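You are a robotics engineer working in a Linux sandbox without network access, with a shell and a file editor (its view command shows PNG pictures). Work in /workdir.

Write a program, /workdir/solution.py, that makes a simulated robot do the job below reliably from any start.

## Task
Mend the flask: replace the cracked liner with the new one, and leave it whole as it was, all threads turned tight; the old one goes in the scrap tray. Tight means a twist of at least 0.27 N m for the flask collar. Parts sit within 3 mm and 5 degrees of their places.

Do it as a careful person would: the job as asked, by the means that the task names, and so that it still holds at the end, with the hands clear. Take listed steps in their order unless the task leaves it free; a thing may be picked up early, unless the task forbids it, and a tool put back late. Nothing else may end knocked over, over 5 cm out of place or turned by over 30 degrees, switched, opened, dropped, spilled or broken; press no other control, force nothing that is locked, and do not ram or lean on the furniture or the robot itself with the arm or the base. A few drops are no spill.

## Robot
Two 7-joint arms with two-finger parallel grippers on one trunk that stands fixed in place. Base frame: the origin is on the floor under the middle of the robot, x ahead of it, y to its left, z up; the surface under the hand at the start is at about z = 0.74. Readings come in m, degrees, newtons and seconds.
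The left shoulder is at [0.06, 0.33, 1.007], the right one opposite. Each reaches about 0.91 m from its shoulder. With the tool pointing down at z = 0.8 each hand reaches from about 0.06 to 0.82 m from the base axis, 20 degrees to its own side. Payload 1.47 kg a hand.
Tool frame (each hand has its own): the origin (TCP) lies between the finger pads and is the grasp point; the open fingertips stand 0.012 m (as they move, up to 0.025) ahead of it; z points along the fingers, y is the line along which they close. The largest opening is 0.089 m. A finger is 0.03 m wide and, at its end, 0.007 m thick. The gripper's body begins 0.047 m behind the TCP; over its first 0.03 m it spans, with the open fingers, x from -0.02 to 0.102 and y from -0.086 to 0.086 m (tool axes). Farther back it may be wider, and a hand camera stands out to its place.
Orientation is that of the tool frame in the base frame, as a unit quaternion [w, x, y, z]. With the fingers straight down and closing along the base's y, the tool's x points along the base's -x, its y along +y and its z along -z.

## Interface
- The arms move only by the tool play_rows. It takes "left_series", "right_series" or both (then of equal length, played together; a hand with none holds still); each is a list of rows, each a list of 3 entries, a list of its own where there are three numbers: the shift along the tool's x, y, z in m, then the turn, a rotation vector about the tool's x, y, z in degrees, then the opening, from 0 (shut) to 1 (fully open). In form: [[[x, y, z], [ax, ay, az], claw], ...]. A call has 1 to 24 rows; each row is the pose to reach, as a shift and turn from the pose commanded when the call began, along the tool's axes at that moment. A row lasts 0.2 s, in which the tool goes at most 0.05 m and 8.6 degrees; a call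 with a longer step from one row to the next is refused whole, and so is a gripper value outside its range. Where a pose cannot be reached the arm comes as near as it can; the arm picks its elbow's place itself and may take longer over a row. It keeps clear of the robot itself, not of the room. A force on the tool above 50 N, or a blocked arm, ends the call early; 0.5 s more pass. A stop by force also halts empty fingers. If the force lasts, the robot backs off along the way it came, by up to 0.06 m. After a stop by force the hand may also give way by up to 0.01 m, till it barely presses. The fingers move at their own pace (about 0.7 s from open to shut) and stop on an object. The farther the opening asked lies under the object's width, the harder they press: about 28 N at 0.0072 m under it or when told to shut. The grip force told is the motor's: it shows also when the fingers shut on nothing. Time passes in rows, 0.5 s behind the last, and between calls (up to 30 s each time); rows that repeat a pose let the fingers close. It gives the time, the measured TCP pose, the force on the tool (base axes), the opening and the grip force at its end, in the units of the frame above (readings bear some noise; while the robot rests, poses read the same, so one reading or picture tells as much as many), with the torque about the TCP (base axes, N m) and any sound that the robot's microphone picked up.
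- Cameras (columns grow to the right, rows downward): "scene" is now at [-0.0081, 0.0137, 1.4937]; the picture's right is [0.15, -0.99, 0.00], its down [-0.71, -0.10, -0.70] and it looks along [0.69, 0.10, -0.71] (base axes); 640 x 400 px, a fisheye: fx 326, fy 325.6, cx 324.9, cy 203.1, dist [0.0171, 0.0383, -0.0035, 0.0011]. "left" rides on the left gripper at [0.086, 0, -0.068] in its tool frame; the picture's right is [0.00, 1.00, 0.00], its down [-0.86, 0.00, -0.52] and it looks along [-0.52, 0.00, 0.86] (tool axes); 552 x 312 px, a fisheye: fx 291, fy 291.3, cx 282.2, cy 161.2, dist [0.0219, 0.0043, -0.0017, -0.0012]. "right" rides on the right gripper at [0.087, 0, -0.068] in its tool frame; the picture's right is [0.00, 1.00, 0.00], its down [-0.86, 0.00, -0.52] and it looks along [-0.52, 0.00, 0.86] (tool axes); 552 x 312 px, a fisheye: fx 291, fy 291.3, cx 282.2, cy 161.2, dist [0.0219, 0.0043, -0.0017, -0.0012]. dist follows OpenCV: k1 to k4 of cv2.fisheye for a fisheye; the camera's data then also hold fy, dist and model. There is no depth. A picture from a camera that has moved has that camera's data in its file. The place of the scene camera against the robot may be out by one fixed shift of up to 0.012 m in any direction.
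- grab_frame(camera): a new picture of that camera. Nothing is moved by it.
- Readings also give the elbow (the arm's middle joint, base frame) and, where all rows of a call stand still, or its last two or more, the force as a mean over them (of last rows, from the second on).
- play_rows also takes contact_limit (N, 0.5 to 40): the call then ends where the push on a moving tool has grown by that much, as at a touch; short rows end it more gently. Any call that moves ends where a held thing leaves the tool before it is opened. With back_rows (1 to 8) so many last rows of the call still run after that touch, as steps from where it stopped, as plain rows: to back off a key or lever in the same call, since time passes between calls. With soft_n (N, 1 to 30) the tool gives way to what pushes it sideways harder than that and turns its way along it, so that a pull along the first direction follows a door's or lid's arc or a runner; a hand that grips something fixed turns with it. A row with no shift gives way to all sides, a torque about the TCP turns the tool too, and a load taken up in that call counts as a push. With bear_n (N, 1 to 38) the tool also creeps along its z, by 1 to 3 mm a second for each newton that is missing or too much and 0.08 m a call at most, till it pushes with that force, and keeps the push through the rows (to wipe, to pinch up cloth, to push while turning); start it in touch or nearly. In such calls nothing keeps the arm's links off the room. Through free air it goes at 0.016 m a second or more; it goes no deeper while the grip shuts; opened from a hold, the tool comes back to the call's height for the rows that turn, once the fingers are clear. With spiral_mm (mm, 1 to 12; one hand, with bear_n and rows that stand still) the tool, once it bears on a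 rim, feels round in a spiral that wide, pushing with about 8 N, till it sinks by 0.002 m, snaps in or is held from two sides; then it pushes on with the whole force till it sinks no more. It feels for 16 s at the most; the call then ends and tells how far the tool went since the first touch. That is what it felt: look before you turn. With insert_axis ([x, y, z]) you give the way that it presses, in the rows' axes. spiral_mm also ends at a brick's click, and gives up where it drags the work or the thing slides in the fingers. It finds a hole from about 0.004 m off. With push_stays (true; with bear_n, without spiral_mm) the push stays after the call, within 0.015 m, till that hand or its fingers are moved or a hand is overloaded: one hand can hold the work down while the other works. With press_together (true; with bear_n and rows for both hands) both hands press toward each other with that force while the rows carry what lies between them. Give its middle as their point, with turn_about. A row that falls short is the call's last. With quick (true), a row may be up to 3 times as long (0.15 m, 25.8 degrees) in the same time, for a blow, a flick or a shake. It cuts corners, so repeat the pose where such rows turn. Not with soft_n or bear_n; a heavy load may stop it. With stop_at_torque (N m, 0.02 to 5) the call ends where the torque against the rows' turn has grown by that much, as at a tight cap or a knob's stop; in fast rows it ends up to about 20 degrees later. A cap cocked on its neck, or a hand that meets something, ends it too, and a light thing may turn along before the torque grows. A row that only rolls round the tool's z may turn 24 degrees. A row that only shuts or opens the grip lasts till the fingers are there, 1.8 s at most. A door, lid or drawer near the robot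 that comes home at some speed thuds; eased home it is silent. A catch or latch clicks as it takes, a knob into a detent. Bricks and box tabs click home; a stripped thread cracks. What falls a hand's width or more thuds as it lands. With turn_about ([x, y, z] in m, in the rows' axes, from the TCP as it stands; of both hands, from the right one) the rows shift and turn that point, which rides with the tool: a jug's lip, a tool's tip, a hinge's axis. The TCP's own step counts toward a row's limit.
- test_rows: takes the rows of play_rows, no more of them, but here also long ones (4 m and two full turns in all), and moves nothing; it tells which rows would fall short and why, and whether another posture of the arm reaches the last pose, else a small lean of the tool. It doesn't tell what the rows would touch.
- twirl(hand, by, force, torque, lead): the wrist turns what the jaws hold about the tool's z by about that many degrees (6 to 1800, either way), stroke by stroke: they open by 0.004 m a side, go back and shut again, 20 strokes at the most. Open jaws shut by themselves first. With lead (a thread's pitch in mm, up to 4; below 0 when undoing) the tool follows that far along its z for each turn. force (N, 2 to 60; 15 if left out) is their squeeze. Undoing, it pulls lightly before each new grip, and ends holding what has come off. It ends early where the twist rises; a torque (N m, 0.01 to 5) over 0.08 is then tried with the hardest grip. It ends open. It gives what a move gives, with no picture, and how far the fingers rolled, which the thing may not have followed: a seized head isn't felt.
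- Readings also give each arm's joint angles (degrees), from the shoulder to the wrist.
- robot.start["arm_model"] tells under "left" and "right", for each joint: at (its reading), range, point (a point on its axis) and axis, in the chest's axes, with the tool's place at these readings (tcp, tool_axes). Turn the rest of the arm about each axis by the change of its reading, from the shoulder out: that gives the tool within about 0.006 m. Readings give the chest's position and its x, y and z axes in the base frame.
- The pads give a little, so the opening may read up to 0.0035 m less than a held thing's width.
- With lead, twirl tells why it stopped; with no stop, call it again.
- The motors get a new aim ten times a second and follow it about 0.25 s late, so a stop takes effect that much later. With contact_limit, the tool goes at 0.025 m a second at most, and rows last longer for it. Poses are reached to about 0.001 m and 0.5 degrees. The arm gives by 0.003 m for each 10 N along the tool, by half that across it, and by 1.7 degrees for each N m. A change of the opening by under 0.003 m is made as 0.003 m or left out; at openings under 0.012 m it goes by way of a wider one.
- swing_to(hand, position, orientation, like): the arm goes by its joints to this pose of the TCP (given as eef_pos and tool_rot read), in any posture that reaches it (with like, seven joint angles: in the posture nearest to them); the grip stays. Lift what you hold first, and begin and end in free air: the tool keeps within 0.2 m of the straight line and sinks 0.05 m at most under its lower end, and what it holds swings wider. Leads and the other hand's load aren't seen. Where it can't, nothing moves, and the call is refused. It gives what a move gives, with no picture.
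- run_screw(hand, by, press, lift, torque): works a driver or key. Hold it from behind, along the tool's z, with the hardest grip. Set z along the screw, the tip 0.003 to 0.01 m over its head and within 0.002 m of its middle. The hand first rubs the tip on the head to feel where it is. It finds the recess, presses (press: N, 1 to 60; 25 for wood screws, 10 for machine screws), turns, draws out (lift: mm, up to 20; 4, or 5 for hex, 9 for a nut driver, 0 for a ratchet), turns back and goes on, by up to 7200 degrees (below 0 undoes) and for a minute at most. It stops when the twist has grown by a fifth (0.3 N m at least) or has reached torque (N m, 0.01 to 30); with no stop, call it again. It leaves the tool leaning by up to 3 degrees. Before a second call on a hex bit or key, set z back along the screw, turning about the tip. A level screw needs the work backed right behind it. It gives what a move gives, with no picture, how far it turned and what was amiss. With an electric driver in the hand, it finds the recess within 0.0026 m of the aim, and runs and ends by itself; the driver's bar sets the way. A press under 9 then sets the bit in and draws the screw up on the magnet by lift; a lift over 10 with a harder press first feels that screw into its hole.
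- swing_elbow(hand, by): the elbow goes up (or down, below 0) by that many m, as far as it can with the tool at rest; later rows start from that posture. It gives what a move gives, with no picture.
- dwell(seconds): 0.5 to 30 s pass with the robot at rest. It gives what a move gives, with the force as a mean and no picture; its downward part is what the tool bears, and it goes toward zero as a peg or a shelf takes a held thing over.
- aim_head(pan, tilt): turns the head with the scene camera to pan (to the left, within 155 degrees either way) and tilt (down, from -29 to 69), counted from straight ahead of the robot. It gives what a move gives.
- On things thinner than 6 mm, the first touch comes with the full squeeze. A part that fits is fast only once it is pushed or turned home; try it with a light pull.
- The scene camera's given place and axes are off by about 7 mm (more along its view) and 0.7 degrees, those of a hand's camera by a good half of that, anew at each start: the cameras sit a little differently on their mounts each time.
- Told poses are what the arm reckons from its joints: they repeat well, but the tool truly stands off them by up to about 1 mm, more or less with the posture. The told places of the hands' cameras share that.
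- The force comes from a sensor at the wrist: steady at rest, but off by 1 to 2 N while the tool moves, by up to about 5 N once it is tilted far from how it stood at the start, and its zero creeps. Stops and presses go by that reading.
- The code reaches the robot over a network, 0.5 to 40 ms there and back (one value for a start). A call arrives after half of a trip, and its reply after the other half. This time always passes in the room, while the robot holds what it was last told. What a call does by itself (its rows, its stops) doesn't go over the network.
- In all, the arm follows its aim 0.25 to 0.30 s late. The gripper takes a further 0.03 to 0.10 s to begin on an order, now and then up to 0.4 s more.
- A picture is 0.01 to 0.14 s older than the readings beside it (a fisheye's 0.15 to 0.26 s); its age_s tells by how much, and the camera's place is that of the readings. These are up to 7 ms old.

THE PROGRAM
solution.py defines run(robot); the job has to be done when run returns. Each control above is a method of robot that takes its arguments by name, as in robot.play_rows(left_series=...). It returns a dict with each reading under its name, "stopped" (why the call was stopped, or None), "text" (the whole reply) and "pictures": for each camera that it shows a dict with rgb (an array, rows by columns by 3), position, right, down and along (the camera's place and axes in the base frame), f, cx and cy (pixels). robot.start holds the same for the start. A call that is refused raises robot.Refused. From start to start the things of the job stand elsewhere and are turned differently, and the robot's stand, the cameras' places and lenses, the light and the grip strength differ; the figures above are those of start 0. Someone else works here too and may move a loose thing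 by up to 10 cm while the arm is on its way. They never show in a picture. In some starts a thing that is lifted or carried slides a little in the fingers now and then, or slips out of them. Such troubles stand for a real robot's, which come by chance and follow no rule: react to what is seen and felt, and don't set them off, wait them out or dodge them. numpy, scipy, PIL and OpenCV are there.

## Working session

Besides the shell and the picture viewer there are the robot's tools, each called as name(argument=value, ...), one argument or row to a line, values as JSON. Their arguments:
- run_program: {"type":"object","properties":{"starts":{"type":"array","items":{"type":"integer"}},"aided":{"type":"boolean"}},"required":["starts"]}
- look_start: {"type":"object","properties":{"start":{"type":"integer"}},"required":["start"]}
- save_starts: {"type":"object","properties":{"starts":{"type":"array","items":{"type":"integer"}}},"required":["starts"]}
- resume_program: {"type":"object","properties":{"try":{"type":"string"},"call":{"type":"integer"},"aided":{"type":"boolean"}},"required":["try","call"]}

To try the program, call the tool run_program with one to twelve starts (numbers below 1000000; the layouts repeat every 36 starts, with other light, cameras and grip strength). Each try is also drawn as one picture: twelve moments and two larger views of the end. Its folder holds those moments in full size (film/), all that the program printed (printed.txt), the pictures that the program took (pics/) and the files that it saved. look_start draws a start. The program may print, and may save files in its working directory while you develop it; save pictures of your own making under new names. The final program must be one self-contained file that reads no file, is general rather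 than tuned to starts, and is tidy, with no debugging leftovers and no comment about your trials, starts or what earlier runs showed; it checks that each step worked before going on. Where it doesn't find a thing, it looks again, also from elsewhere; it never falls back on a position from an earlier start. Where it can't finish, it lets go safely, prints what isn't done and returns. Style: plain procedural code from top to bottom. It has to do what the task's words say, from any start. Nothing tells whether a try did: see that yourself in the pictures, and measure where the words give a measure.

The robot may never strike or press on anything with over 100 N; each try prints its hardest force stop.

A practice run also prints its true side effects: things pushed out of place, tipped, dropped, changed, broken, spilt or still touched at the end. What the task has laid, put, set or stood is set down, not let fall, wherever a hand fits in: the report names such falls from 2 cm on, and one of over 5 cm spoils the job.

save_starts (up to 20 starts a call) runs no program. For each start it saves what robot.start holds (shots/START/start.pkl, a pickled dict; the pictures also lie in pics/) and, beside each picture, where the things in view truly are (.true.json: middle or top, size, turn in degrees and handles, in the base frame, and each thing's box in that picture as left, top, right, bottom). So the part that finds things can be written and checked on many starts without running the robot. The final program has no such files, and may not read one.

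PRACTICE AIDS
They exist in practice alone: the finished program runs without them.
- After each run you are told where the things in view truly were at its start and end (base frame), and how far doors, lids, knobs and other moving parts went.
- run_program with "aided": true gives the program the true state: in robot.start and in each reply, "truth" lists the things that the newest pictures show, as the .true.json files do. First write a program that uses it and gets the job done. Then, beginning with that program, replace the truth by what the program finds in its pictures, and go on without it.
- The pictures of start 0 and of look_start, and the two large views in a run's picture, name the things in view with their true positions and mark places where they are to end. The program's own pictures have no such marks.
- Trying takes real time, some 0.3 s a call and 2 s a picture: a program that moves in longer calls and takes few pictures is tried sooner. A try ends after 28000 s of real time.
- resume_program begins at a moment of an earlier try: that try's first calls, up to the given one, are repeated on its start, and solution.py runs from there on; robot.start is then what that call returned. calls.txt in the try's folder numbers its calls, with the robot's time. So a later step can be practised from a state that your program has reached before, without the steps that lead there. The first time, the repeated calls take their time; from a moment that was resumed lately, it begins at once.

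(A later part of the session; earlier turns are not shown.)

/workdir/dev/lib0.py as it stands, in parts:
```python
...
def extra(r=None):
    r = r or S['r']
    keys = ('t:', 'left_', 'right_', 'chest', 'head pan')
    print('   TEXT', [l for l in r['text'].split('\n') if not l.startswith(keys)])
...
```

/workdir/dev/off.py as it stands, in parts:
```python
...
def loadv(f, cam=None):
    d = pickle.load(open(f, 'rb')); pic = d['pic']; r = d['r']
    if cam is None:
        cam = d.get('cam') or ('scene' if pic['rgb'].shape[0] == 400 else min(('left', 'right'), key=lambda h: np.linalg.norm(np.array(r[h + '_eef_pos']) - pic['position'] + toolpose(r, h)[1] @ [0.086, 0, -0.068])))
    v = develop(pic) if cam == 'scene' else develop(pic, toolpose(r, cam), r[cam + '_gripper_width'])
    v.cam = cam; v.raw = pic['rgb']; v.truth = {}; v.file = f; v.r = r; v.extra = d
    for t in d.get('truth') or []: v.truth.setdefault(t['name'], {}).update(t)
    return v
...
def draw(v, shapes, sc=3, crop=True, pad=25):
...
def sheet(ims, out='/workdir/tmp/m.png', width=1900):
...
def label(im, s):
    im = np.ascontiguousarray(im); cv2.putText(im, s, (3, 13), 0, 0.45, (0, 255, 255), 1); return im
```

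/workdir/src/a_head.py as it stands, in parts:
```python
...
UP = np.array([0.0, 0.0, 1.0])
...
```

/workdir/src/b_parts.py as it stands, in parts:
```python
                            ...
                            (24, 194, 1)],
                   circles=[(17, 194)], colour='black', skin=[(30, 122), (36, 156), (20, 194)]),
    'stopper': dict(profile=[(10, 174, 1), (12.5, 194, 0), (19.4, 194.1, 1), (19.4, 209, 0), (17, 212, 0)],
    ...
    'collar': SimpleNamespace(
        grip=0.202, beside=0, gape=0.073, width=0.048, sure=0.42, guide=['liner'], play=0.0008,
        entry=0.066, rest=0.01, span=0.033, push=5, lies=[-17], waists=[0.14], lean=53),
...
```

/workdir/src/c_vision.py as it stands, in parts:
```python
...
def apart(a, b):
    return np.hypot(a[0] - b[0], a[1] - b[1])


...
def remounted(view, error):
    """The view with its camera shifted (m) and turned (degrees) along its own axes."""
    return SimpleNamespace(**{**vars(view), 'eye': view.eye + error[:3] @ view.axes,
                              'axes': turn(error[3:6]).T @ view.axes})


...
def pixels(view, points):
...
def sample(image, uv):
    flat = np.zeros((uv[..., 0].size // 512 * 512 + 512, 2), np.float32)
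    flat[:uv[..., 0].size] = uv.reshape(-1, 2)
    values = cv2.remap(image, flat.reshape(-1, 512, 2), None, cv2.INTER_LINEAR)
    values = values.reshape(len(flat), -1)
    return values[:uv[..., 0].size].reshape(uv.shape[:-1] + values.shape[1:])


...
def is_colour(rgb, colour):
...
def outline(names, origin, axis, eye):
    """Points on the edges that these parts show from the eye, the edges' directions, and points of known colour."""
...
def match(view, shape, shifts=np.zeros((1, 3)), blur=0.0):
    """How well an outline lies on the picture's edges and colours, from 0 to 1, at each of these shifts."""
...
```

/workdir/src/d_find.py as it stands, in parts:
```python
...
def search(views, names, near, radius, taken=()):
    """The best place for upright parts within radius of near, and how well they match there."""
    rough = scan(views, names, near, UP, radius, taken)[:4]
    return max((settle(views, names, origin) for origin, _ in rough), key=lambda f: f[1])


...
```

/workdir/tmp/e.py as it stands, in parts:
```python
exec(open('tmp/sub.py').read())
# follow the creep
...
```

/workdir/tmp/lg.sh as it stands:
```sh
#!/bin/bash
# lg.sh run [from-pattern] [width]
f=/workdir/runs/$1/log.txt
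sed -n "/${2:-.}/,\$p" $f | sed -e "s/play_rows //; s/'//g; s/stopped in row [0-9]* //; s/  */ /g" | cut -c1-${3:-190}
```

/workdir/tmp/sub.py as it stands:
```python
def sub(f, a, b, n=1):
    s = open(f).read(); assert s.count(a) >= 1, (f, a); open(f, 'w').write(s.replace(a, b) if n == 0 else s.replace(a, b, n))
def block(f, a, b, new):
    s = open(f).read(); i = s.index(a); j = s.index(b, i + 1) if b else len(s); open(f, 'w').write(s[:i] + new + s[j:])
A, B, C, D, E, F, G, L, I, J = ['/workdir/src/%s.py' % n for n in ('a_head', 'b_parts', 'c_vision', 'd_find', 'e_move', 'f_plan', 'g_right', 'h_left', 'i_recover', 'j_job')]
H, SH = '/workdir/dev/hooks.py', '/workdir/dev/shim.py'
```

```bash
cd /workdir; python3 tmp/stat.py 054 700; tmp/lg.sh 054_start87 "== scrap" 200
```

```text
73 t896: on collar NOT x1 | on cup NOT x1 | on cup in x2
74 t936: on collar NOT x1 | on collar in x3 | on stopper: #368 !! recover stopper the stopper could not be gripped | on stopper: #390    recovered stopper [0.3222 0.2948 0.5652] | on cup NOT x1
75 t1309: see_stan v38 collar s0.40 e[-1.0, 0.2] | see_stan v40 collar s0.40 e[-0.8, 0.3] | see_stan v42 collar s0.41 e[-0.9, 0.3] | on collar: #323 !! recover collar the collar does not stand where it should | on collar: #345    recovered collar [0.3551 0.3518 0.6172] | see_stan v49 collar s0.41 e[-0.7, 0.6] | see_stan v51 collar s0.41 e[-0.6, 0.7] | see_stan v53 collar s0.41 e[-0.9, 1.2] | on collar: #372 !! recover collar the collar does not stand where it should | on collar: #394    recovered collar [0.355  0.3518 0.6176] | see_stan v60 collar s0.41 e[-0.7, 0.7] | see_stan v62 collar s0.41 e[-0.8, 0.9] | see_stan v64 collar s0.41 e[-0.6, 0.5] | on collar: #421 !! recover collar the collar does not
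76 t883: on collar NOT x1 | on collar in x9 | see_stan v52 liner s0.74 e[1.3, 3.3] | see_stan v53 liner s0.58 e[4.1, 0.4]
77 t870: on collar NOT x1 | on cup NOT x1 | on cup in x2
78 t959: on seal: #276 !! recover seal the seal could not be gripped | on seal: #298    recovered seal [0.3712 0.4968 0.5817] | on collar NOT x1 | on collar in x5
79 t850: 
80 t917: on collar NOT x1 | on collar in x16 | on cup NOT x1 | on cup in x2
81 t917: look_at_ v28 shell s0.69 e[-1.3, -2.5] | on new liner NOT x1 | on new liner in x8
82 t858: 
83 t860: 
87 t1327: survey v5 cup s0.04 e[35.8, 11.3] | survey v5 liner s0.41 e[-204.7, -89.9] | see_stan v16 liner s0.55 e[-191.6, -90.8] | see_stan v17 liner s0.65 e[-166.0, -86.7] | see_stan v18 liner s0.56 e[-180.5, -89.8] | see_stan v19 liner s0.62 e[-160.9, -85.7] | see_stan v20 liner s0.60 e[-180.2, -89.3] | see_stan v21 liner s0.63 e[-160.8, -85.5] | check_spare: #94 !! recover new liner the new liner does not stand where it s | check_spare: #132    swing False left [ 21.  10. -23. 102.   8.  30. 108.] | check_spare: #133    swing False left [ 21.  10. -23. 102.   8.  30. 108.] | check_spare: #207    recovered new liner [0.4981 0.4556 0.7317] | off old liner: #330     move, shift_by, take stopped in row
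 1087 #585 == scrap_old_liner
 1090 #590 tray [ 0.58 -0.212 0.768] 21 score 0.63
 1098 #595 search v73 liner 1 0.13 [0.6786 0.4756 0.732 ] score 0.82 err [ 1.6 0.6 -0. ] tilt 0 see_standing
 1102 #599 search v74 liner 1 0.01 [0.6788 0.475 0.732 ] score 0.62 err [ 1.8 -0. -0. ] tilt 0 see_standing
 1109 #603 took old liner 0.0328 [-20. 18. 6. 114. -6. 18. 4.] [-0.5, 0.2, 0.4]
 1123 #615 == stand [ 0.515 -0.237 0.744]
 1128 #620 [move, go_to, set_down] [(left hand): the held thing left the tool; the commanded pose is now the measured one] L [0.5117, -0.2327, 0.9729] w 0.0 R [0.6198, -0.4302, 1.1201]
 1129 #620 !! recover old liner the old liner left the hand
 1136 #627 free v75 old liner 1 [ 0.459 -0.1259 0.7785] elev -11 brg 98 score 0.40 w 21 true [0.472, -0.162, 0.792] 74
 1165 #641 free v78 old liner 3 [ 0.4614 -0.1282 0.7813] elev -17 brg 108 score 0.50 w 109 true [0.472, -0.162, 0.792] 74
 1165 #641 grip (array([ 0.476, -0.174, 0.806]), brg 108 lean -10 need 97, np.float64(0.065))
 1182 #648 took old liner 0.0647 [ 49. 40. 1. 90. 5. 41. 154.] [-1.2, 1.0, -0.2]
 1196 #658 touch [set_down, set_right] [0.6183, 0.115, 0.7828]
 1201 #659 set_down [0.6184 0.115 0.7829] [ 14. 34. 7. 104. -7. 36. 5.]
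 1208 #665 free v79 old liner 1 [0.8767 0.0684 0.8092] elev 14 brg -1 score 0.49 w 43 true [0.633, 0.111, 0.773] 90
 1236 #679 free v82 old liner 3 [0.8897 0.1366 0.7792] elev -0 brg -1 score 0.28 w -31 true [0.633, 0.111, 0.773] 90
 1236 #679 free v82 old liner 1 [0.6345 0.1077 0.7747] elev -5 brg 157 score 0.47 w 37 true [0.633, 0.111, 0.773] 90
 1269 #693 free v85 old liner 3 [0.633 0.1104 0.7715] elev -0 brg 159 score 0.55 w 143 true [0.633, 0.111, 0.773] 90
 1269 #693 grip (array([0.68 , 0.092, 0.781]), brg 159 lean -10 need 80, np.float64(0.065))
 1289 #700 took old liner 0.0651 [ -5. 50. 34. 86. -37. 44. -159.] [-1.3, 0.7, 0.1]
 1310 #712 == let_go
 1322 #721 touch [set_down, let_go] [0.6273, 0.1133, 0.7903]
 1327 #722 set_down [0.6273 0.1133 0.7903] [-94. -70. 105. 114. 104. 50. -58.]
```

View /workdir/runs/054_start87/film.png

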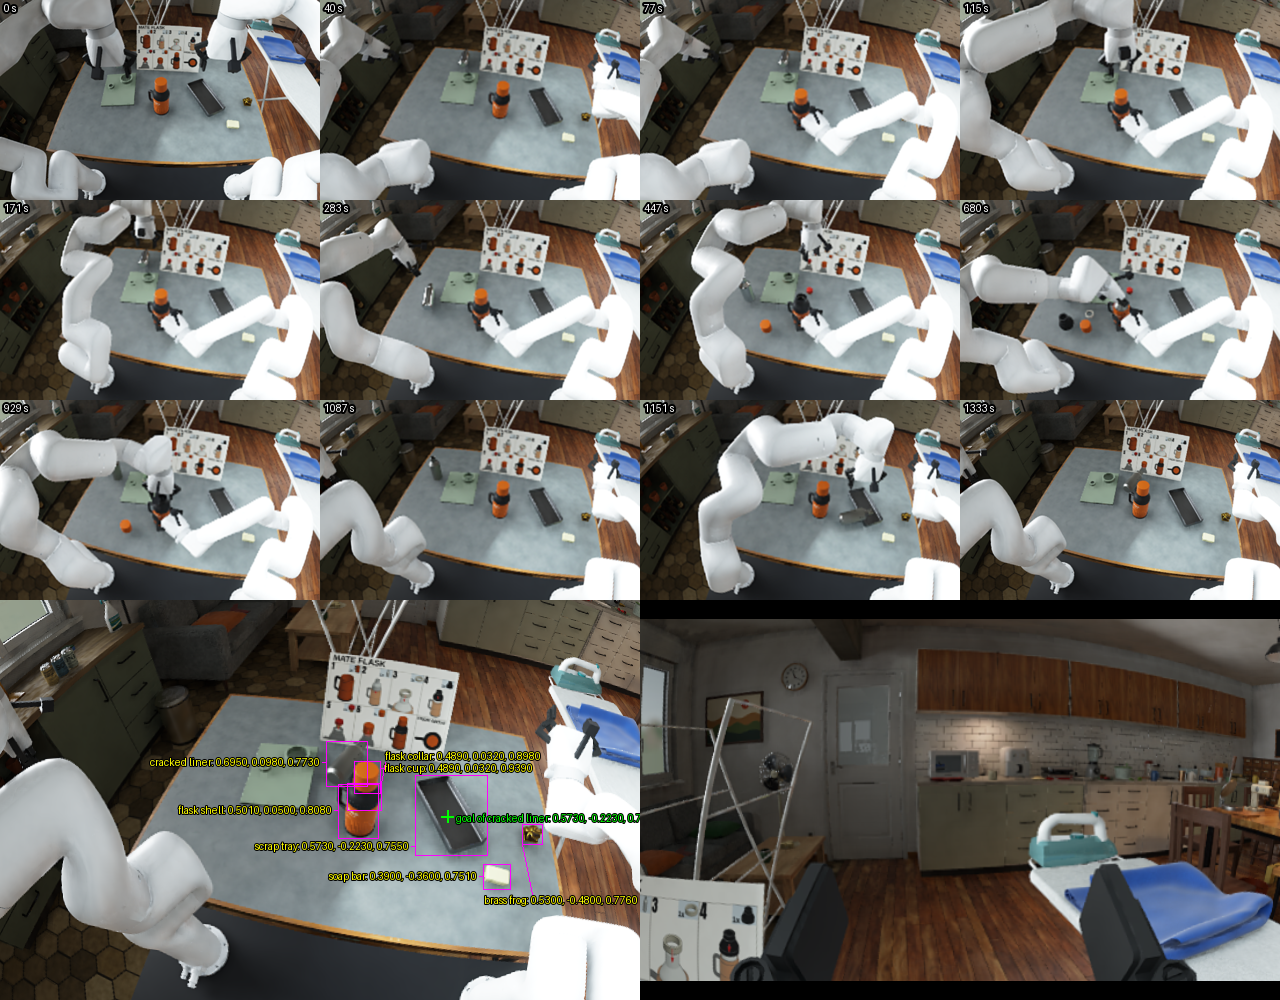

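```bash
cd /workdir; sed -n 695,724p runs/054_start87/calls.txt | cut -c1-220; tmp/lg.sh 054_start87 "== check_spare" 230 | head -60
```

```text
695 1275.4 s play_rows
696 1281.6 s swing_to
697 1282.3 s play_rows
698 1284.5 s play_rows
699 1287.6 s play_rows
700 1289.3 s play_rows
701 1291.1 s play_rows
702 1292.0 s play_rows
703 1293.8 s play_rows
704 1295.5 s play_rows
705 1297.3 s play_rows
706 1299.2 s play_rows
707 1301.7 s play_rows
708 1303.5 s play_rows
709 1306.2 s play_rows
710 1307.0 s play_rows
711 1308.6 s play_rows
712 1310.2 s play_rows
713 1311.3 s play_rows
714 1313.2 s play_rows
715 1314.4 s play_rows
716 1315.5 s play_rows
717 1316.8 s play_rows
718 1318.3 s play_rows
719 1319.5 s play_rows
720 1322.0 s play_rows
721 1326.0 s play_rows
722 1327.4 s play_rows
723 1331.0 s play_rows
724 1333.4 s swing_to
 114 #69 == check_spare
 119 #74 search v16 liner 1 0.13 [0.6954 0.2522 0.741 ] score 0.55 err [-191.6 -90.8 65.7] tilt 90 see_standing
 124 #78 search v17 liner 1 0.01 [0.721 0.2563 0.741 ] score 0.65 err [-166. -86.7 65.7] tilt 90 see_standing
 128 #82 search v18 liner 1 0.13 [0.7065 0.2532 0.741 ] score 0.56 err [-180.5 -89.8 65.7] tilt 90 see_standing
 132 #86 search v19 liner 1 0.01 [0.7261 0.2573 0.741 ] score 0.62 err [-160.9 -85.7 65.7] tilt 90 see_standing
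 136 #90 search v20 liner 1 0.13 [0.7068 0.2537 0.741 ] score 0.60 err [-180.2 -89.3 65.7] tilt 90 see_standing
 140 #94 search v21 liner 1 0.01 [0.7262 0.2575 0.741 ] score 0.63 err [-160.8 -85.5 65.7] tilt 90 see_standing
 140 #94 !! recover new liner the new liner does not stand where it should
 146 #101 free v22 new liner 1 [0.7098 0.2649 0.8291] elev 87 brg -163 score 0.75 w 104 true [0.887, 0.343, 0.772] 90
 179 #116 free v25 new liner 3 [0.7194 0.3288 0.7749] elev -3 brg 75 score 0.23 w -75 true [0.887, 0.343, 0.772] 90
 179 #116 free v25 new liner 1 [0.8885 0.3419 0.7797] elev -14 brg 9 score 0.53 w 73 true [0.887, 0.343, 0.772] 90
 222 #131 free v28 new liner 3 [0.8889 0.3453 0.773 ] elev -2 brg 6 score 0.51 w 137 true [0.887, 0.343, 0.772] 90
 222 #131 grip (array([0.887, 0.345, 0.782]), brg 6 lean 30 need 122, np.float64(0.065))
 228 #132 swing False left [ 21. 10. -23. 102. 8. 30. 108.]
 229 #133 swing False left [ 21. 10. -23. 102. 8. 30. 108.]
 241 #139 took new liner 0.0655 [ 0. 74. -2. 42. -2. 34. 8.] [0.6, 0.0, -0.3]
 253 #150 touch [set_down, set_right] [0.4973, 0.4558, 0.7846]
 257 #151 set_down [0.4974 0.4559 0.7846] [ -9. 15. -9. 156. -8. -23. 7.]
 264 #157 free v29 new liner 1 [0.5 0.455 0.7715] elev 0 brg 18 score 0.49 w 65 true [0.496, 0.455, 0.773] 90
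 300 #172 free v32 new liner 3 [0.4974 0.4551 0.7715] elev -0 brg 17 score 0.55 w 204 true [0.496, 0.455, 0.773] 90
 300 #172 grip (array([0.504, 0.457, 0.781]), brg 17 lean -25 need 65, np.float64(0.065))
 320 #179 took new liner 0.0647 [-15. 32. -1. 103. 1. 70. 0.] [-0.7, 0.1, 0.3]
 328 #185 touch [set_down, set_right] [0.4911, 0.4541, 0.8365]
 333 #186 set_down [0.4911 0.454 0.8366] [-17. 34. 1. 161. 0. -80. -1.]
 342 #192 free v33 new liner 1 [0.5005 0.4551 0.8329] elev 89 brg 116 score 0.75 w 57 true [0.498, 0.456, 0.829] 0
 375 #207 free v36 new liner 3 [0.4981 0.4556 0.8287] elev 90 brg -79 score 0.64 w 230 true [0.498, 0.456, 0.829] 0
 375 #207 recovered new liner [0.4981 0.4556 0.7317]
 375 #207 == take_off cup
 388 #213 search v37 cup 1 0.005 [0.4194 0.1192 0.74 ] score 0.95 err [0.4 0.2 0. ] tilt 0 look_at_top
 394 #217 took cup 0.0566 [ 29. -9. 1. 130. 0. 59. -98.] [-0.2, 0.0, 0.4]
 398 #219 == stand [0.332 0.288 0.74 ]
 404 #225 touch [set_down, stand] [0.3316, 0.288, 0.7723]
 409 #226 set_down [0.3316 0.288 0.7722] [ 19. -11. -12. 168. -6. 23. -96.]
 412 #229 search v38 cup 1 0.01 [0.3318 0.288 0.564 ] score 0.95 err [ 0.8 -0. 0. ] tilt 0 see_standing
 412 #229 == take_off stopper
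 419 #235 search v39 stopper 1 0.005 [0.4196 0.1184 0.74 ] score 0.93 err [ 0.6 -0.6 -0. ] tilt 0 look_at_top
 426 #239 took stopper 0.0398 [ 30. -9. 0. 128. 0. 61. -98.] [-0.3, 0.3, 0.0]
 429 #241 == stand [0.612 0.112 0.74 ]
 436 #247 touch [set_down, stand] [0.6123, 0.1117, 0.7854]
 441 #248 set_down [0.6123 0.1117 0.7854] [ 24. 36. -3. 97. 2. 47. -102.]
 444 #251 search v40 stopper 1 0.01 [0.6128 0.1114 0.566 ] score 0.95 err [ 0.8 -0.6 0. ] tilt 0 see_standing
 444 #251 == take_off collar
 451 #257 search v41 collar 1 0.005 [0.4197 0.1189 0.74 ] score 0.73 err [ 0.7 -0.1 0. ] tilt 0 look_at_top
 457 #261 took collar 0.0476 [ 26. -8. 4. 130. 1. 58. -99.] [-0.3, 0.0, -0.1]
 457 #262 twirl [unscrew, take, take_standing] [fingers rolled: -801.0, strokes: 6] L [0.4195, 0.1197, 0.9494] w 0.0706 R [0.418, 0.1181, 0.8203]
 519 #263 twirl [unscrew, take, take_standing] [fingers rolled: -360.0, strokes: 3, stopped: it has come off its thread and is still held] L [0.4204, 0.1208, 0.9579] w 0.0476 R [0.418, 0.1182, 0.8204]
 554 #265 == stand [0.332 0.408 0.74 ]
 561 #272 touch [set_down, stand] [0.3318, 0.4075, 0.8213]
 566 #273 set_down [0.3318 0.4075 0.8212] [-16. -22. 0. 166. -0. 36. 141.]
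 568 #276 search v42 collar 1 0.01 [0.3314 0.4066 0.618 ] score 0.72 err [ 0.4 -0.4 -0. ] tilt 0 see_standing
 568 #276 == take_off seal
 576 #281 load -0.51
 587 #290 search v43 liner 1 0.005 [0.4207 0.1191 0.74 ] score 0.80 err [ 0.7 -0.9 0. ] tilt 0 look_at_top
 589 #293 touch [take_seal, take_off] [0.4302, 0.1308, 0.952]
 608 #303 shell 0.0796 231 [-22. 71. 58. 136. 152. 66. 130.]
 608 #303 took seal 0.0105 [ 27. -8. 1. 129. 0. 60. -10.] [-0.1, 0.6, 0.1]
 610 #305 load 0.01
 610 #305 == stand [0.42 0.304 0.74 ]
 616 #311 touch [set_down, stand] [0.4267, 0.3188, 0.7737]
 621 #312 set_down [0.4267 0.3187 0.7738] [ 15. 4. -13. 150. 2. 26. -24.]
```

```bash
cd /workdir; cat dev/off.py; tmp/lg.sh 054_start75 "== take_off collar" 170 | grep -i collar | head -40; tmp/lg.sh 054_start74 "== put_on stopper" 170 | head -16; tmp/lg.sh 054_start78 "== put_on seal" 170 | head -14
```

```text
# offline harness
import pickle, glob, sys
for f in ('a_head', 'b_parts', 'c_vision', 'd_find'): exec(open('/workdir/src/%s.py' % f).read())
np.set_printoptions(precision=4, suppress=True, linewidth=200)
TN = {'shell': 'flask shell', 'collar': 'flask collar', 'cup': 'flask cup', 'stopper': 'stopper', 'seal': 'neck seal', 'old': 'cracked liner', 'new': 'new liner'}
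def toolpose(r, h):
    w, x, y, z = r[h + '_tool_rot']
    return np.array(r[h + '_eef_pos'], float), Rotation.from_quat([x, y, z, w]).as_matrix()
def loadv(f, cam=None):
    d = pickle.load(open(f, 'rb')); pic = d['pic']; r = d['r']
    if cam is None:
        cam = d.get('cam') or ('scene' if pic['rgb'].shape[0] == 400 else min(('left', 'right'), key=lambda h: np.linalg.norm(np.array(r[h + '_eef_pos']) - pic['position'] + toolpose(r, h)[1] @ [0.086, 0, -0.068])))
    v = develop(pic) if cam == 'scene' else develop(pic, toolpose(r, cam), r[cam + '_gripper_width'])
    v.cam = cam; v.raw = pic['rgb']; v.truth = {}; v.file = f; v.r = r; v.extra = d
    for t in d.get('truth') or []: v.truth.setdefault(t['name'], {}).update(t)
    return v
def true_origin(v, key):
    t = v.truth.get(TN[key])
    if t is None or 'centre' not in t: return None
    name = 'liner' if key in ('old', 'new') else key
    pr = np.array(PARTS[name]['profile'])
    c = np.array(t['centre'], float)
    if key == 'shell': c = c + 0.022 * heading(t['yaw'])
    zc = (t['centre'][2] + t['foot_top_z'][0] + t['foot_top_z'][1]) / 3
    return at_height(c, zc - (pr[0, 1] + pr[-1, 1]) / 2000)
def draw(v, shapes, sc=3, crop=True, pad=25):
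    im = cv2.resize(v.raw[:, :, ::-1], None, fx=sc, fy=sc, interpolation=cv2.INTER_CUBIC)
    al = []
    for s in shapes:
        uv = pixels(v, s[0]); ok = in_sight(v, s[0]); al.append(uv[ok])
        for (a, b), o in zip(uv, ok):
            cv2.circle(im, (int((a + 0.5) * sc), int((b + 0.5) * sc)), 1, (0, 255, 0) if o else (255, 0, 255), -1)
    if crop and len(np.concatenate(al)):
        al = np.concatenate(al); lo = np.maximum(al.min(0) - pad, 0) * sc; hi = (al.max(0) + pad) * sc
        im = im[int(lo[1]):int(hi[1]), int(lo[0]):int(hi[0])]
    return im
def sheet(ims, out='/workdir/tmp/m.png', width=1900):
    rows, row, w = [], [], 0
    for i in ims:
        if w + i.shape[1] > width and row: rows.append(row); row, w = [], 0
        row.append(i); w += i.shape[1]
    rows.append(row)
    H = sum(max(i.shape[0] for i in r) for r in rows); W = np.zeros((H, max(sum(i.shape[1] for i in r) for r in rows), 3), np.uint8); y = 0
    for r in rows:
        x = 0
        for i in r: W[y:y + i.shape[0], x:x + i.shape[1]] = i; x += i.shape[1]
        y += max(i.shape[0] for i in r)
    cv2.imwrite(out, W)
def label(im, s):
    im = np.ascontiguousarray(im); cv2.putText(im, s, (3, 13), 0, 0.45, (0, 255, 255), 1); return im
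 182 #122 == take_off collar
 189 #128 search v22 collar 1 0.005 [0.4343 0.0791 0.74 ] score 0.74 err [-0.7 0.1 0. ] tilt 0 look_at_top
 195 #132 took collar 0.0487 [ 29. -2. 5. 124. 0. 58. -99.] [0.4, -0.6, 2.8]
 307 #146 search v23 collar 1 0.01 [0.3546 0.352 0.618 ] score 0.73 err [-1.4 1. -0. ] tilt 0 see_standing
 528 #298 == put_on collar
 536 #308 search v37 collar 1 0.13 [0.3553 0.3519 0.618 ] score 0.48 err [-0.7 0.9 -0. ] tilt 0 see_standing
 540 #311 search v38 collar 1 0.01 [0.355 0.3512 0.618 ] score 0.40 err [-1. 0.2 -0. ] tilt 0 see_standing
 543 #314 search v39 collar 1 0.13 [0.3547 0.3515 0.618 ] score 0.58 err [-1.3 0.5 -0. ] tilt 0 see_standing
 546 #317 search v40 collar 1 0.01 [0.3552 0.3513 0.618 ] score 0.40 err [-0.8 0.3 -0. ] tilt 0 see_standing
 549 #320 search v41 collar 1 0.13 [0.355 0.3517 0.618 ] score 0.50 err [-1. 0.7 -0. ] tilt 0 see_standing
 553 #323 search v42 collar 1 0.01 [0.3551 0.3513 0.618 ] score 0.41 err [-0.9 0.3 -0. ] tilt 0 see_standing
 553 #323 !! recover collar the collar does not stand where it should
 561 #330 free v43 collar 1 [0.3564 0.3549 0.7886] elev 90 brg 114 score 0.72 w 93 true [0.356, 0.351, 0.776] 0
 592 #345 free v46 collar 3 [0.3551 0.3518 0.7752] elev 90 brg 61 score 0.69 w 211 true [0.356, 0.351, 0.776] 0
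 592 #345 recovered collar [0.3551 0.3518 0.6172]
 613 #357 search v48 collar 1 0.13 [0.3552 0.3519 0.6172] score 0.67 err [-0.8 0.9 -0.8] tilt 0 see_standing
 617 #360 search v49 collar 1 0.01 [0.3553 0.3516 0.6172] score 0.41 err [-0.7 0.6 -0.8] tilt 0 see_standing
 620 #363 search v50 collar 1 0.13 [0.355 0.3522 0.6172] score 0.71 err [-1. 1.2 -0.8] tilt 0 see_standing
 623 #366 search v51 collar 1 0.01 [0.3554 0.3517 0.6172] score 0.41 err [-0.6 0.7 -0.8] tilt 0 see_standing
 626 #369 search v52 collar 1 0.13 [0.355 0.352 0.6172] score 0.61 err [-1. 1. -0.8] tilt 0 see_standing
 629 #372 search v53 collar 1 0.01 [0.3551 0.3522 0.6172] score 0.41 err [-0.9 1.2 -0.8] tilt 0 see_standing
 629 #372 !! recover collar the collar does not stand where it should
 638 #379 free v54 collar 1 [0.3565 0.3546 0.7896] elev 89 brg 108 score 0.71 w 91 true [0.356, 0.351, 0.776] 0
 667 #394 free v57 collar 3 [0.355 0.3518 0.7756] elev 90 brg 77 score 0.69 w 216 true [0.356, 0.351, 0.776] 0
 667 #394 recovered collar [0.355 0.3518 0.6176]
 686 #406 search v59 collar 1 0.13 [0.3551 0.3518 0.6176] score 0.60 err [-0.9 0.8 -0.4] tilt 0 see_standing
 690 #409 search v60 collar 1 0.01 [0.3553 0.3517 0.6176] score 0.41 err [-0.7 0.7 -0.4] tilt 0 see_standing
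 693 #412 search v61 collar 1 0.13 [0.3551 0.352 0.6176] score 0.75 err [-0.9 1. -0.4] tilt 0 see_standing
 696 #415 search v62 collar 1 0.01 [0.3552 0.3519 0.6176] score 0.41 err [-0.8 0.9 -0.4] tilt 0 see_standing
 699 #418 search v63 collar 1 0.13 [0.3549 0.3519 0.6176] score 0.60 err [-1.1 0.9 -0.4] tilt 0 see_standing
 702 #421 search v64 collar 1 0.01 [0.3554 0.3515 0.6176] score 0.41 err [-0.6 0.5 -0.4] tilt 0 see_standing
 702 #421 !! recover collar the collar does not stand where it should
 711 #428 free v65 collar 1 [0.3566 0.3546 0.7912] elev 90 brg 137 score 0.72 w 92 true [0.356, 0.351, 0.776] 0
 740 #443 free v68 collar 3 [0.3551 0.3517 0.7753] elev 90 brg 82 score 0.69 w 196 true [0.356, 0.351, 0.776] 0
 740 #443 recovered collar [0.3551 0.3517 0.6173]
 760 #455 search v70 collar 1 0.13 [0.3551 0.3523 0.6173] score 0.60 err [-0.9 1.3 -0.7] tilt 0 see_standing
 763 #458 search v71 collar 1 0.01 [0.3548 0.3521 0.6173] score 0.42 err [-1.2 1.1 -0.7] tilt 0 see_standing
 766 #461 search v72 collar 1 0.13 [0.3551 0.352 0.6173] score 0.67 err [-0.9 1. -0.7] tilt 0 see_standing
 769 #464 search v73 collar 1 0.01 [0.3549 0.3518 0.6173] score 0.40 err [-1.1 0.8 -0.7] tilt 0 see_standing
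 772 #467 search v74 collar 1 0.13 [0.3551 0.3521 0.6173] score 0.72 err [-0.9 1.1 -0.7] tilt 0 see_standing
 686 #350 == put_on stopper
 689 #354 search v41 collar 1 0.005 [0.4334 0.0765 0.74 ] score 0.67 err [-0.6 0.5 0. ] tilt 0 look_at_top
 697 #360 search v42 stopper 1 0.13 [0.348 0.2486 0.566 ] score 0.98 err [-0. 1.6 0. ] tilt 0 see_standing
 700 #363 search v43 stopper 1 0.01 [0.3481 0.2487 0.566 ] score 0.96 err [0.1 1.7 0. ] tilt 0 see_standing
 701 #366 touch [take, take_standing] [0.3482, 0.2487, 0.7983]
 706 #368 !! recover stopper the stopper could not be gripped
 714 #375 free v44 stopper 1 [0.3245 0.2945 0.7833] elev -89 brg 147 score 0.74 w 36 true [0.322, 0.293, 0.759] 0
 744 #390 free v47 stopper 3 [0.3222 0.2948 0.7582] elev 89 brg -109 score 0.96 w 102 true [0.322, 0.293, 0.759] 0
 744 #390 recovered stopper [0.3222 0.2948 0.5652]
 758 #396 search v48 collar 1 0.005 [0.4338 0.0765 0.74 ] score 0.65 err [-0.2 0.5 0. ] tilt 0 look_at_top
 764 #402 search v49 stopper 1 0.13 [0.3222 0.2947 0.5652] score 0.95 err [ 0.2 1.7 -0.8] tilt 0 see_standing
 766 #405 search v50 stopper 1 0.01 [0.3221 0.2941 0.5652] score 0.92 err [ 0.1 1.1 -0.8] tilt 0 see_standing
 773 #409 took stopper 0.0389 [ 10. -17. -3. 170. -2. 27. -89.] [0.7, 0.3, 0.9]
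 783 #419 held v51 stopper moved [0.9 0.6 0. ] tilt 0.0 err [ 0.4 0.7 -0.9] tilt 0
 785 #421 touch [shift_by, lower_in] [0.435, 0.0757, 0.9671]
 787 #421 lower_in True 1 [ 0.2 -3.9 6.6]
 483 #256 == put_on seal
 486 #260 search v32 liner 1 0.005 [0.4269 0.0697 0.74 ] score 0.70 err [-1.1 -0.3 0. ] tilt 0 look_at_top
 496 #266 search v33 seal 1 0.13 [0.3153 0.416 0.582 ] score 0.95 err [-0.7 0. 0. ] tilt 0 see_standing
 499 #269 search v34 seal 1 0.01 [0.3154 0.4162 0.582 ] score 0.94 err [-0.6 0.2 0. ] tilt 0 see_standing
 508 #276 !! recover seal the seal could not be gripped
 520 #284 free v35 seal 1 [0.3711 0.4957 0.7584] elev 75 brg -104 score 0.98 w 73 true [0.372, 0.497, 0.746] 0
 548 #298 free v38 seal 3 [0.3712 0.4968 0.7457] elev 89 brg -121 score 0.95 w 212 true [0.372, 0.497, 0.746] 0
 548 #298 recovered seal [0.3712 0.4968 0.5817]
 563 #304 search v39 liner 1 0.005 [0.4271 0.0696 0.74 ] score 0.71 err [-0.9 -0.4 0. ] tilt 0 look_at_top
 572 #310 search v40 seal 1 0.13 [0.3711 0.4967 0.5817] score 0.97 err [-0.9 -0.3 -0.3] tilt 0 see_standing
 575 #313 search v41 seal 1 0.01 [0.3709 0.4967 0.5817] score 0.95 err [-1.1 -0.3 -0.3] tilt 0 see_standing
 582 #318 took seal 0.0112 [-28. 0. -0. 156. 0. 23. 90.] [0.3, 0.3, 0.4]
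 598 #331 held v42 seal moved [0.6 0.6 0. ] tilt 0.0 err [-1.1 -0.4 -0.5] tilt 0
 600 #333 touch [shift_by, lower_in] [0.4403, 0.0591, 0.9514]
```

```bash
cd /workdir; cat > tmp/c1.py <<'EOF'
exec(open('/workdir/dev/off.py').read())
ims=[]
for n in (23,37,38):
    v=loadv('runs/054_start75/v%03d.pkl'%n); v=SimpleNamespace(**vars(remounted(v,v.extra['state']['mount']['left'])))
    o,s=search([v],['collar'],np.array([0.355,0.3515,0.618]),0.01)
    sh=outline(['collar'],o,UP,v.eye)
    print(n,o,s,match(v,(sh[0],sh[1],[])),v.noise,[ (np.round(np.median(sample(v.rgb,pixels(v,k)),0)),is_colour(sample(v.rgb,pixels(v,k)),'black').mean()) for _,k in sh[2] if len(k)])
    ims.append(label(draw(v,[sh],3),str(n)))
sheet(ims,width=1500)
EOF
python3 tmp/c1.py
```

```text
23 [0.3546 0.352  0.618 ] 0.7333499164696932 [0.7333] 16.921879 [(array([65., 67., 69.], dtype=float32), np.float64(0.8947368421052632)), (array([38., 42., 42.], dtype=float32), np.float64(1.0))]
37 [0.3553 0.3519 0.618 ] 0.4751836679864463 [0.7326] 17.885933 [(array([54., 60., 55.], dtype=float32), np.float64(0.6666666666666666)), (array([113., 123., 122.], dtype=float32), np.float64(0.06666666666666667))]
38 [0.355  0.3512 0.618 ] 0.3960103382560795 [0.66] 17.123001 [(array([48., 51., 49.], dtype=float32), np.float64(0.6842105263157895)), (array([148., 160., 157.], dtype=float32), np.float64(0.0))]
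```

View /workdir/tmp/m.png

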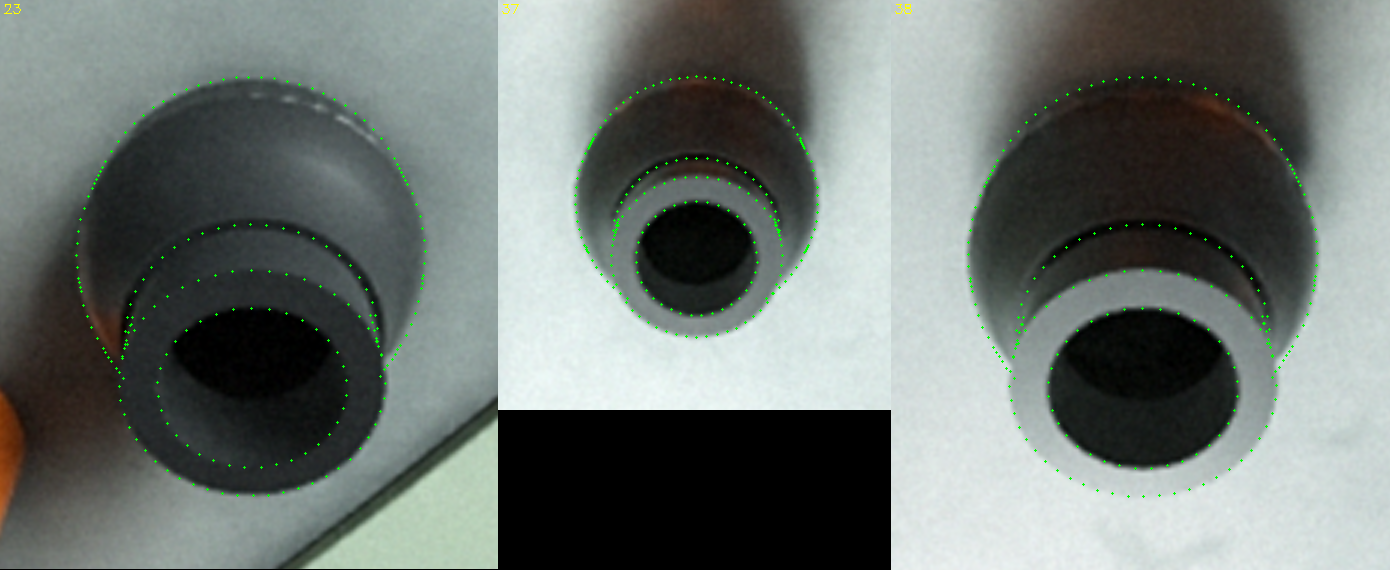

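```bash
cd /workdir; python3 - <<'EOF'
exec(open('tmp/sub.py').read())
sub(B if False else A, "skin=[(30, 122), (36, 156), (20, 194)])", "skin=[(30, 122), (36, 156)])") if "(36, 156), (20, 194)" in open(A).read() else sub(B, "skin=[(30, 122), (36, 156), (20, 194)])", "skin=[(30, 122), (36, 156)])")
EOF
cat > tmp/c2.py <<'EOF'
exec(open('/workdir/dev/off.py').read())
import re
from multiprocessing import Pool
jobs=[]
for d in sorted(glob.glob('runs/05[04]_start*')):
    for l in open(d+'/log.txt'):
        m=re.search(r'search v(\d+) collar 1 (0.01|0.13) \[(.*?)\] score (\S+).*see_standing',l)
        if m: jobs.append((d,int(m[1]),float(m[2]),[float(x) for x in m[3].split()],float(m[4])))
def f(j):
    d,n,rad,p,s0=j
    v=loadv(d+'/v%03d.pkl'%n); v=remounted(v,v.extra['state']['mount']['left'])
    o,s=search([v],['collar'],np.array(p)+[0.003,0.003,0],rad)
    return d[5:],n,rad,s0,round(s,2),round(apart(o,p)*1000,1)
R=Pool(4).map(f,jobs)
for rad in (0.01,0.13):
    r=sorted([x for x in R if x[2]==rad],key=lambda x:x[4]); print(len(r),r[:5],max(x[5] for x in r))
EOF
nproc; python3 tmp/c2.py; for s in 80 76 81; do tmp/lg.sh 054_start$s "== put_on new" 150 | awk '/put_on collar/,/twirl/' | head -30; done 2>/dev/null | head -50; tmp/lg.sh 054_start81 "== put_on new" 150 | head -22
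```

```text
2
65 [('050_start66', 23, 0.01, 0.59, np.float64(0.59), np.float64(0.0)), ('050_start65', 23, 0.01, 0.61, np.float64(0.61), np.float64(0.0)), ('054_start76', 23, 0.01, 0.61, np.float64(0.61), np.float64(0.0)), ('050_start64', 23, 0.01, 0.62, np.float64(0.62), np.float64(0.0)), ('054_start77', 23, 0.01, 0.64, np.float64(0.64), np.float64(0.0))] 0.1
42 [('054_start76', 37, 0.13, 0.71, np.float64(0.71), np.float64(0.0)), ('054_start82', 37, 0.13, 0.71, np.float64(0.71), np.float64(0.0)), ('050_start65', 44, 0.13, 0.72, np.float64(0.72), np.float64(0.0)), ('054_start75', 41, 0.13, 0.5, np.float64(0.72), np.float64(0.0)), ('054_start75', 37, 0.13, 0.48, np.float64(0.73), np.float64(0.0))] 0.1
 527 #299 == put_on collar
 530 #303 search v36 liner 1 0.005 [0.4127 0.0922 0.74 ] score 0.73 err [-0.3 -0.8 0. ] tilt 0 look_at_top
 535 #309 search v37 collar 1 0.13 [0.3318 0.3748 0.618 ] score 0.81 err [ 0.8 -1.2 -0. ] tilt 0 see_standing
 539 #312 search v38 collar 1 0.01 [0.3316 0.3743 0.618 ] score 0.77 err [ 0.6 -1.7 -0. ] tilt 0 see_standing
 545 #316 took collar 0.0483 [ -6. -23. -4. 167. -2. 36. -88.] [-0.6, 0.3, 0.0]
 557 #327 held v39 collar moved [ 0.4 -0.3 0. ] tilt 0.0 err [-1.2 -1.9 -0.2] tilt 0
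 559 #329 touch [shift_by, lower_in] [0.4129, 0.0923, 0.9581]
 563 #329 lower_in False 1 [ 1.3 -0.1 16.1]
 568 #332 held v40 collar moved [-0.2 -0.2 0. ] tilt 0.0 err [-0.2 -1.7 -0. ] tilt 1
 570 #334 touch [shift_by, lower_in] [0.4123, 0.0921, 0.9549]
 576 #337 touch [shift_by, lower_in] [0.412, 0.0926, 0.957]
 578 #340 touch [shift_by, lower_in] [0.4122, 0.0911, 0.957]
 582 #343 touch [shift_by, lower_in] [0.4135, 0.0931, 0.9582]
 584 #346 touch [shift_by, lower_in] [0.4112, 0.092, 0.9565]
 588 #349 touch [shift_by, lower_in] [0.4138, 0.0911, 0.9584]
 591 #352 touch [shift_by, lower_in] [0.4121, 0.0933, 0.9579]
 594 #355 touch [shift_by, lower_in] [0.4114, 0.0911, 0.9565]
 597 #358 touch [shift_by, lower_in] [0.4142, 0.0923, 0.9582]
 600 #361 touch [shift_by, lower_in] [0.4108, 0.0926, 0.9582]
 603 #364 touch [shift_by, lower_in] [0.4136, 0.0904, 0.9582]
 606 #367 touch [shift_by, lower_in] [0.4133, 0.0939, 0.9578]
 610 #370 touch [shift_by, lower_in] [0.4107, 0.0913, 0.9566]
 613 #373 touch [shift_by, lower_in] [0.4148, 0.0919, 0.9582]
 616 #376 touch [shift_by, lower_in] [0.4116, 0.0937, 0.958]
 620 #379 touch [shift_by, lower_in] [0.4116, 0.0893, 0.9515]
 622 #379 lower_in True 16 [-0.1 -3.2 9.5]
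 624 #382 twirl [screw_tight, insert, put_on] [fingers rolled: 960.0, strokes: 6] L [0.4135, 0.0902, 0.944] w 0.0712 R [0.4103, 0.0883, 0.8207]
 527 #297 == put_on collar
 530 #301 search v36 liner 1 0.005 [0.3984 0.1428 0.74 ] score 0.69 err [1.4 0.8 0. ] tilt 0 look_at_top
 535 #307 search v37 collar 1 0.13 [0.3727 0.4316 0.618 ] score 0.71 err [ 1.7 0.6 -0. ] tilt 0 see_standing
 539 #310 search v38 collar 1 0.01 [0.3721 0.4317 0.618 ] score 0.72 err [ 1.1 0.7 -0. ] tilt 0 see_standing
 546 #314 took collar 0.0488 [-17. -11. -1. 157. -1. 34. -89.] [0.1, -0.3, -0.6]
 557 #324 held v39 collar moved [0.9 0.8 0. ] tilt 0.0 err [-0.5 -0.1 0.1] tilt 0
 559 #326 touch [shift_by, lower_in] [0.3998, 0.1423, 0.9583]
 563 #326 lower_in False 1 [ 1.9 -1.9 16.6]
 568 #329 held v40 collar moved [-0.2 -0.2 0. ] tilt 0.0 err [ 0.1 -0.1 0.6] tilt 0
 570 #331 touch [shift_by, lower_in] [0.3992, 0.1421, 0.9581]
 576 #334 touch [shift_by, lower_in] [0.3984, 0.1424, 0.9579]
 579 #337 touch [shift_by, lower_in] [0.3989, 0.1415, 0.958]
 582 #340 touch [shift_by, lower_in] [0.4, 0.143, 0.958]
 585 #343 touch [shift_by, lower_in] [0.398, 0.1419, 0.9575]
 588 #346 touch [shift_by, lower_in] [0.4003, 0.1414, 0.9581]
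 591 #349 touch [shift_by, lower_in] [0.3991, 0.1435, 0.9579]
 595 #352 touch [shift_by, lower_in] [0.3982, 0.1407, 0.9568]
 598 #355 touch [shift_by, lower_in] [0.3974, 0.1411, 0.9513]
 600 #355 lower_in True 16 [-0. -3.4 9.6]
 601 #358 twirl [screw_tight, insert, put_on] [fingers rolled: 960.0, strokes: 6] L [0.3966, 0.1408, 0.9455] w 0.0729 R [0.3947, 0.1392, 0.8204]
 581 #325 == put_on collar
 584 #329 search v37 liner 1 0.005 [0.3989 0.073 0.74 ] score 0.81 err [-1.1 -1. 0. ] tilt 0 look_at_top
 592 #335 search v38 collar 1 0.13 [0.3076 0.4543 0.618 ] score 0.79 err [-0.4 -0.7 -0. ] tilt 0 see_standing
 430 #220 == put_on new liner
 438 #226 search v28 shell 1 0.005 [0.4008 0.0749 0.74 ] score 0.69 err [-1.3 -2.5 -0. ] tilt 0 look_at_top
 444 #232 search v29 liner 1 0.13 [0.5012 0.2978 0.741 ] score 0.67 err [ 1.2 -0.2 -0. ] tilt 0 see_standing
 449 #236 search v30 liner 1 0.01 [0.501 0.2976 0.741 ] score 0.65 err [ 1. -0.4 -0. ] tilt 0 see_standing
 455 #240 took new liner 0.0324 [ 4. -18. 0. 154. 0. 14. -0.] [0.2, -1.7, 1.1]
 467 #250 held v31 new liner moved [0.6 0.1 0.4] tilt 0.0 err [ 0.7 -0.7 -0.4] tilt 0
 469 #252 touch [shift_by, lower_in] [0.4005, 0.076, 1.0066]
 474 #252 lower_in False 1 [ 0.3 -2.3 75.3]
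 478 #255 held v32 new liner moved [0. 0.4 0. ] tilt 0.0 err [ 0.5 -1.3 0.3] tilt 0
 481 #257 touch [shift_by, lower_in] [0.4005, 0.0754, 0.9985]
 488 #260 touch [shift_by, lower_in] [0.3992, 0.0767, 0.9648]
 495 #263 touch [shift_by, lower_in] [0.3973, 0.0784, 0.9676]
 498 #266 touch [shift_by, lower_in] [0.3994, 0.0744, 0.9565]
 503 #269 touch [shift_by, lower_in] [0.3977, 0.0754, 0.9511]
 506 #272 touch [shift_by, lower_in] [0.396, 0.0773, 0.951]
 510 #275 touch [shift_by, lower_in] [0.3977, 0.0732, 0.9396]
 514 #278 touch [shift_by, lower_in] [0.3965, 0.0742, 0.9319]
 516 #278 lower_in True 16 [-4.3 -4.4 0.6]
 524 #283 touch [press_top, insert] [0.4012, 0.0745, 0.9517]
 531 #285 press_top True
 531 #285 == put_on seal
 534 #289 search v33 liner 1 0.005 [0.3967 0.0736 0.74 ] score 0.66 err [-1.3 -0.4 -0.3] tilt 0 look_at_top
```

```bash
cd /workdir; sed -i 's/sure=0.42/sure=0.48/' src/*.py; cat > tmp/pk.py <<'EOF'
import re,glob,numpy as np
nums = lambda s: np.array([float(x) for x in re.findall(r'-?\d+\.?\d*(?:e-?\d+)?', s)])
out={}
for d in sorted(glob.glob('/workdir/runs/05[04]_start*')+glob.glob('/workdir/runs/04[0-9]_start*')):
    try: L=open(d+'/log.txt').read().split('\n')
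    except OSError: continue
    th=None;side=230
    for l in L:
        if ' shell 0.0' in l: side=float(l.split()[4])
        if '== put_on' in l: th=l.split('put_on ')[1]; T=[]; te=he=None
        elif '== ' in l and 'stand' not in l: th=None
        if not th: continue
        if 'look_at_top' in l and 'err' in l: te=nums(l.split('err')[1].split(']')[0])[:2]
        if ' held v' in l and 'err' in l: he=nums(l.split('err')[1].split(']')[0])[:2]
        if "touch ['shift_by', 'lower_in']" in l: T.append(nums(l.split('] [')[1]))
        if 'lower_in True' in l and T and te is not None and he is not None:
            c,s=np.cos(np.radians(side)),np.sin(np.radians(side)); M=np.array([[c,s],[-s,c]])
            out.setdefault(th,[]).append((d.split('/')[-1],len(T),M@(T[-1]-T[0])[:2]*1000,M@te,M@he)); T=[]
for th,r in out.items():
    print(th,len(r),'multi',sum(x[1]>1 for x in r),'target err',np.mean([x[3] for x in r],0).round(2),np.std([x[3] for x in r],0).round(2),'held err',np.mean([x[4] for x in r],0).round(2),np.std([x[4] for x in r],0).round(2))
    for x in r:
        if x[1]>2: print('   ',x[0],x[1],x[2].round(1),'pred',(x[4]-x[3]).round(1))
EOF
python3 tmp/pk.py
```

```text
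new liner 2 multi 2 target err [0.09 0.07] [2.66 0.54] held err [-0.53  1.17] [1.2  0.05]
    054_start81 9 [ 4.  -1.9] pred [-2.1  0.6]
seal 27 multi 0 target err [-0.08 -0.07] [0.9  0.56] held err [0.05 0.41] [0.84 0.76]
collar 26 multi 18 target err [-0.06 -0.08] [1.11 0.61] held err [0.52 0.22] [1.04 0.5 ]
    048_start14 3 [ 1.1 -1.6] pred [ 1.5 -0.2]
    050_start62 9 [ 2.1 -0. ] pred [ 0.3 -0.4]
    050_start63 9 [ 1.7 -1.1] pred [-0.4  0.2]
    050_start65 27 [ 1. -1.] pred [-0.3  0.2]
    050_start66 3 [-0.   0.6] pred [-1.5  1.1]
    050_start68 3 [-0.2 -0.5] pred [-1.   0.4]
    050_start69 4 [0.9 0. ] pred [2.1 0.3]
    050_start70 27 [ 1.6 -0.3] pred [ 0.8 -0.2]
    054_start74 4 [1.1 0.1] pred [1.9 0.4]
    054_start76 10 [ 2.4 -1.3] pred [ 1.5 -0.5]
    054_start78 6 [ 1.3 -1. ] pred [ 1.3 -0.1]
    054_start80 17 [3.1 0.9] pred [0.6 0.6]
stopper 24 multi 0 target err [-0.02  0.3 ] [0.74 0.52] held err [0.62 0.26] [0.79 0.54]
cup 25 multi 9 target err [ 0.3  -0.06] [0.74 0.77] held err [-0.12  0.23] [0.71 0.58]
    050_start63 3 [ 0.3 -2. ] pred [-1.7  0.3]
    050_start65 3 [ 0.1 -0.7] pred [0.1 0.1]
    050_start72 3 [-0.1 -1.1] pred [-0.5 -0.8]
    054_start73 3 [ 0.  -1.2] pred [ 0.2 -0.6]
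    054_start77 3 [ 0.  -1.2] pred [-0.4  0.7]
    054_start80 3 [-0.3 -1.1] pred [-0.4  0.5]
```

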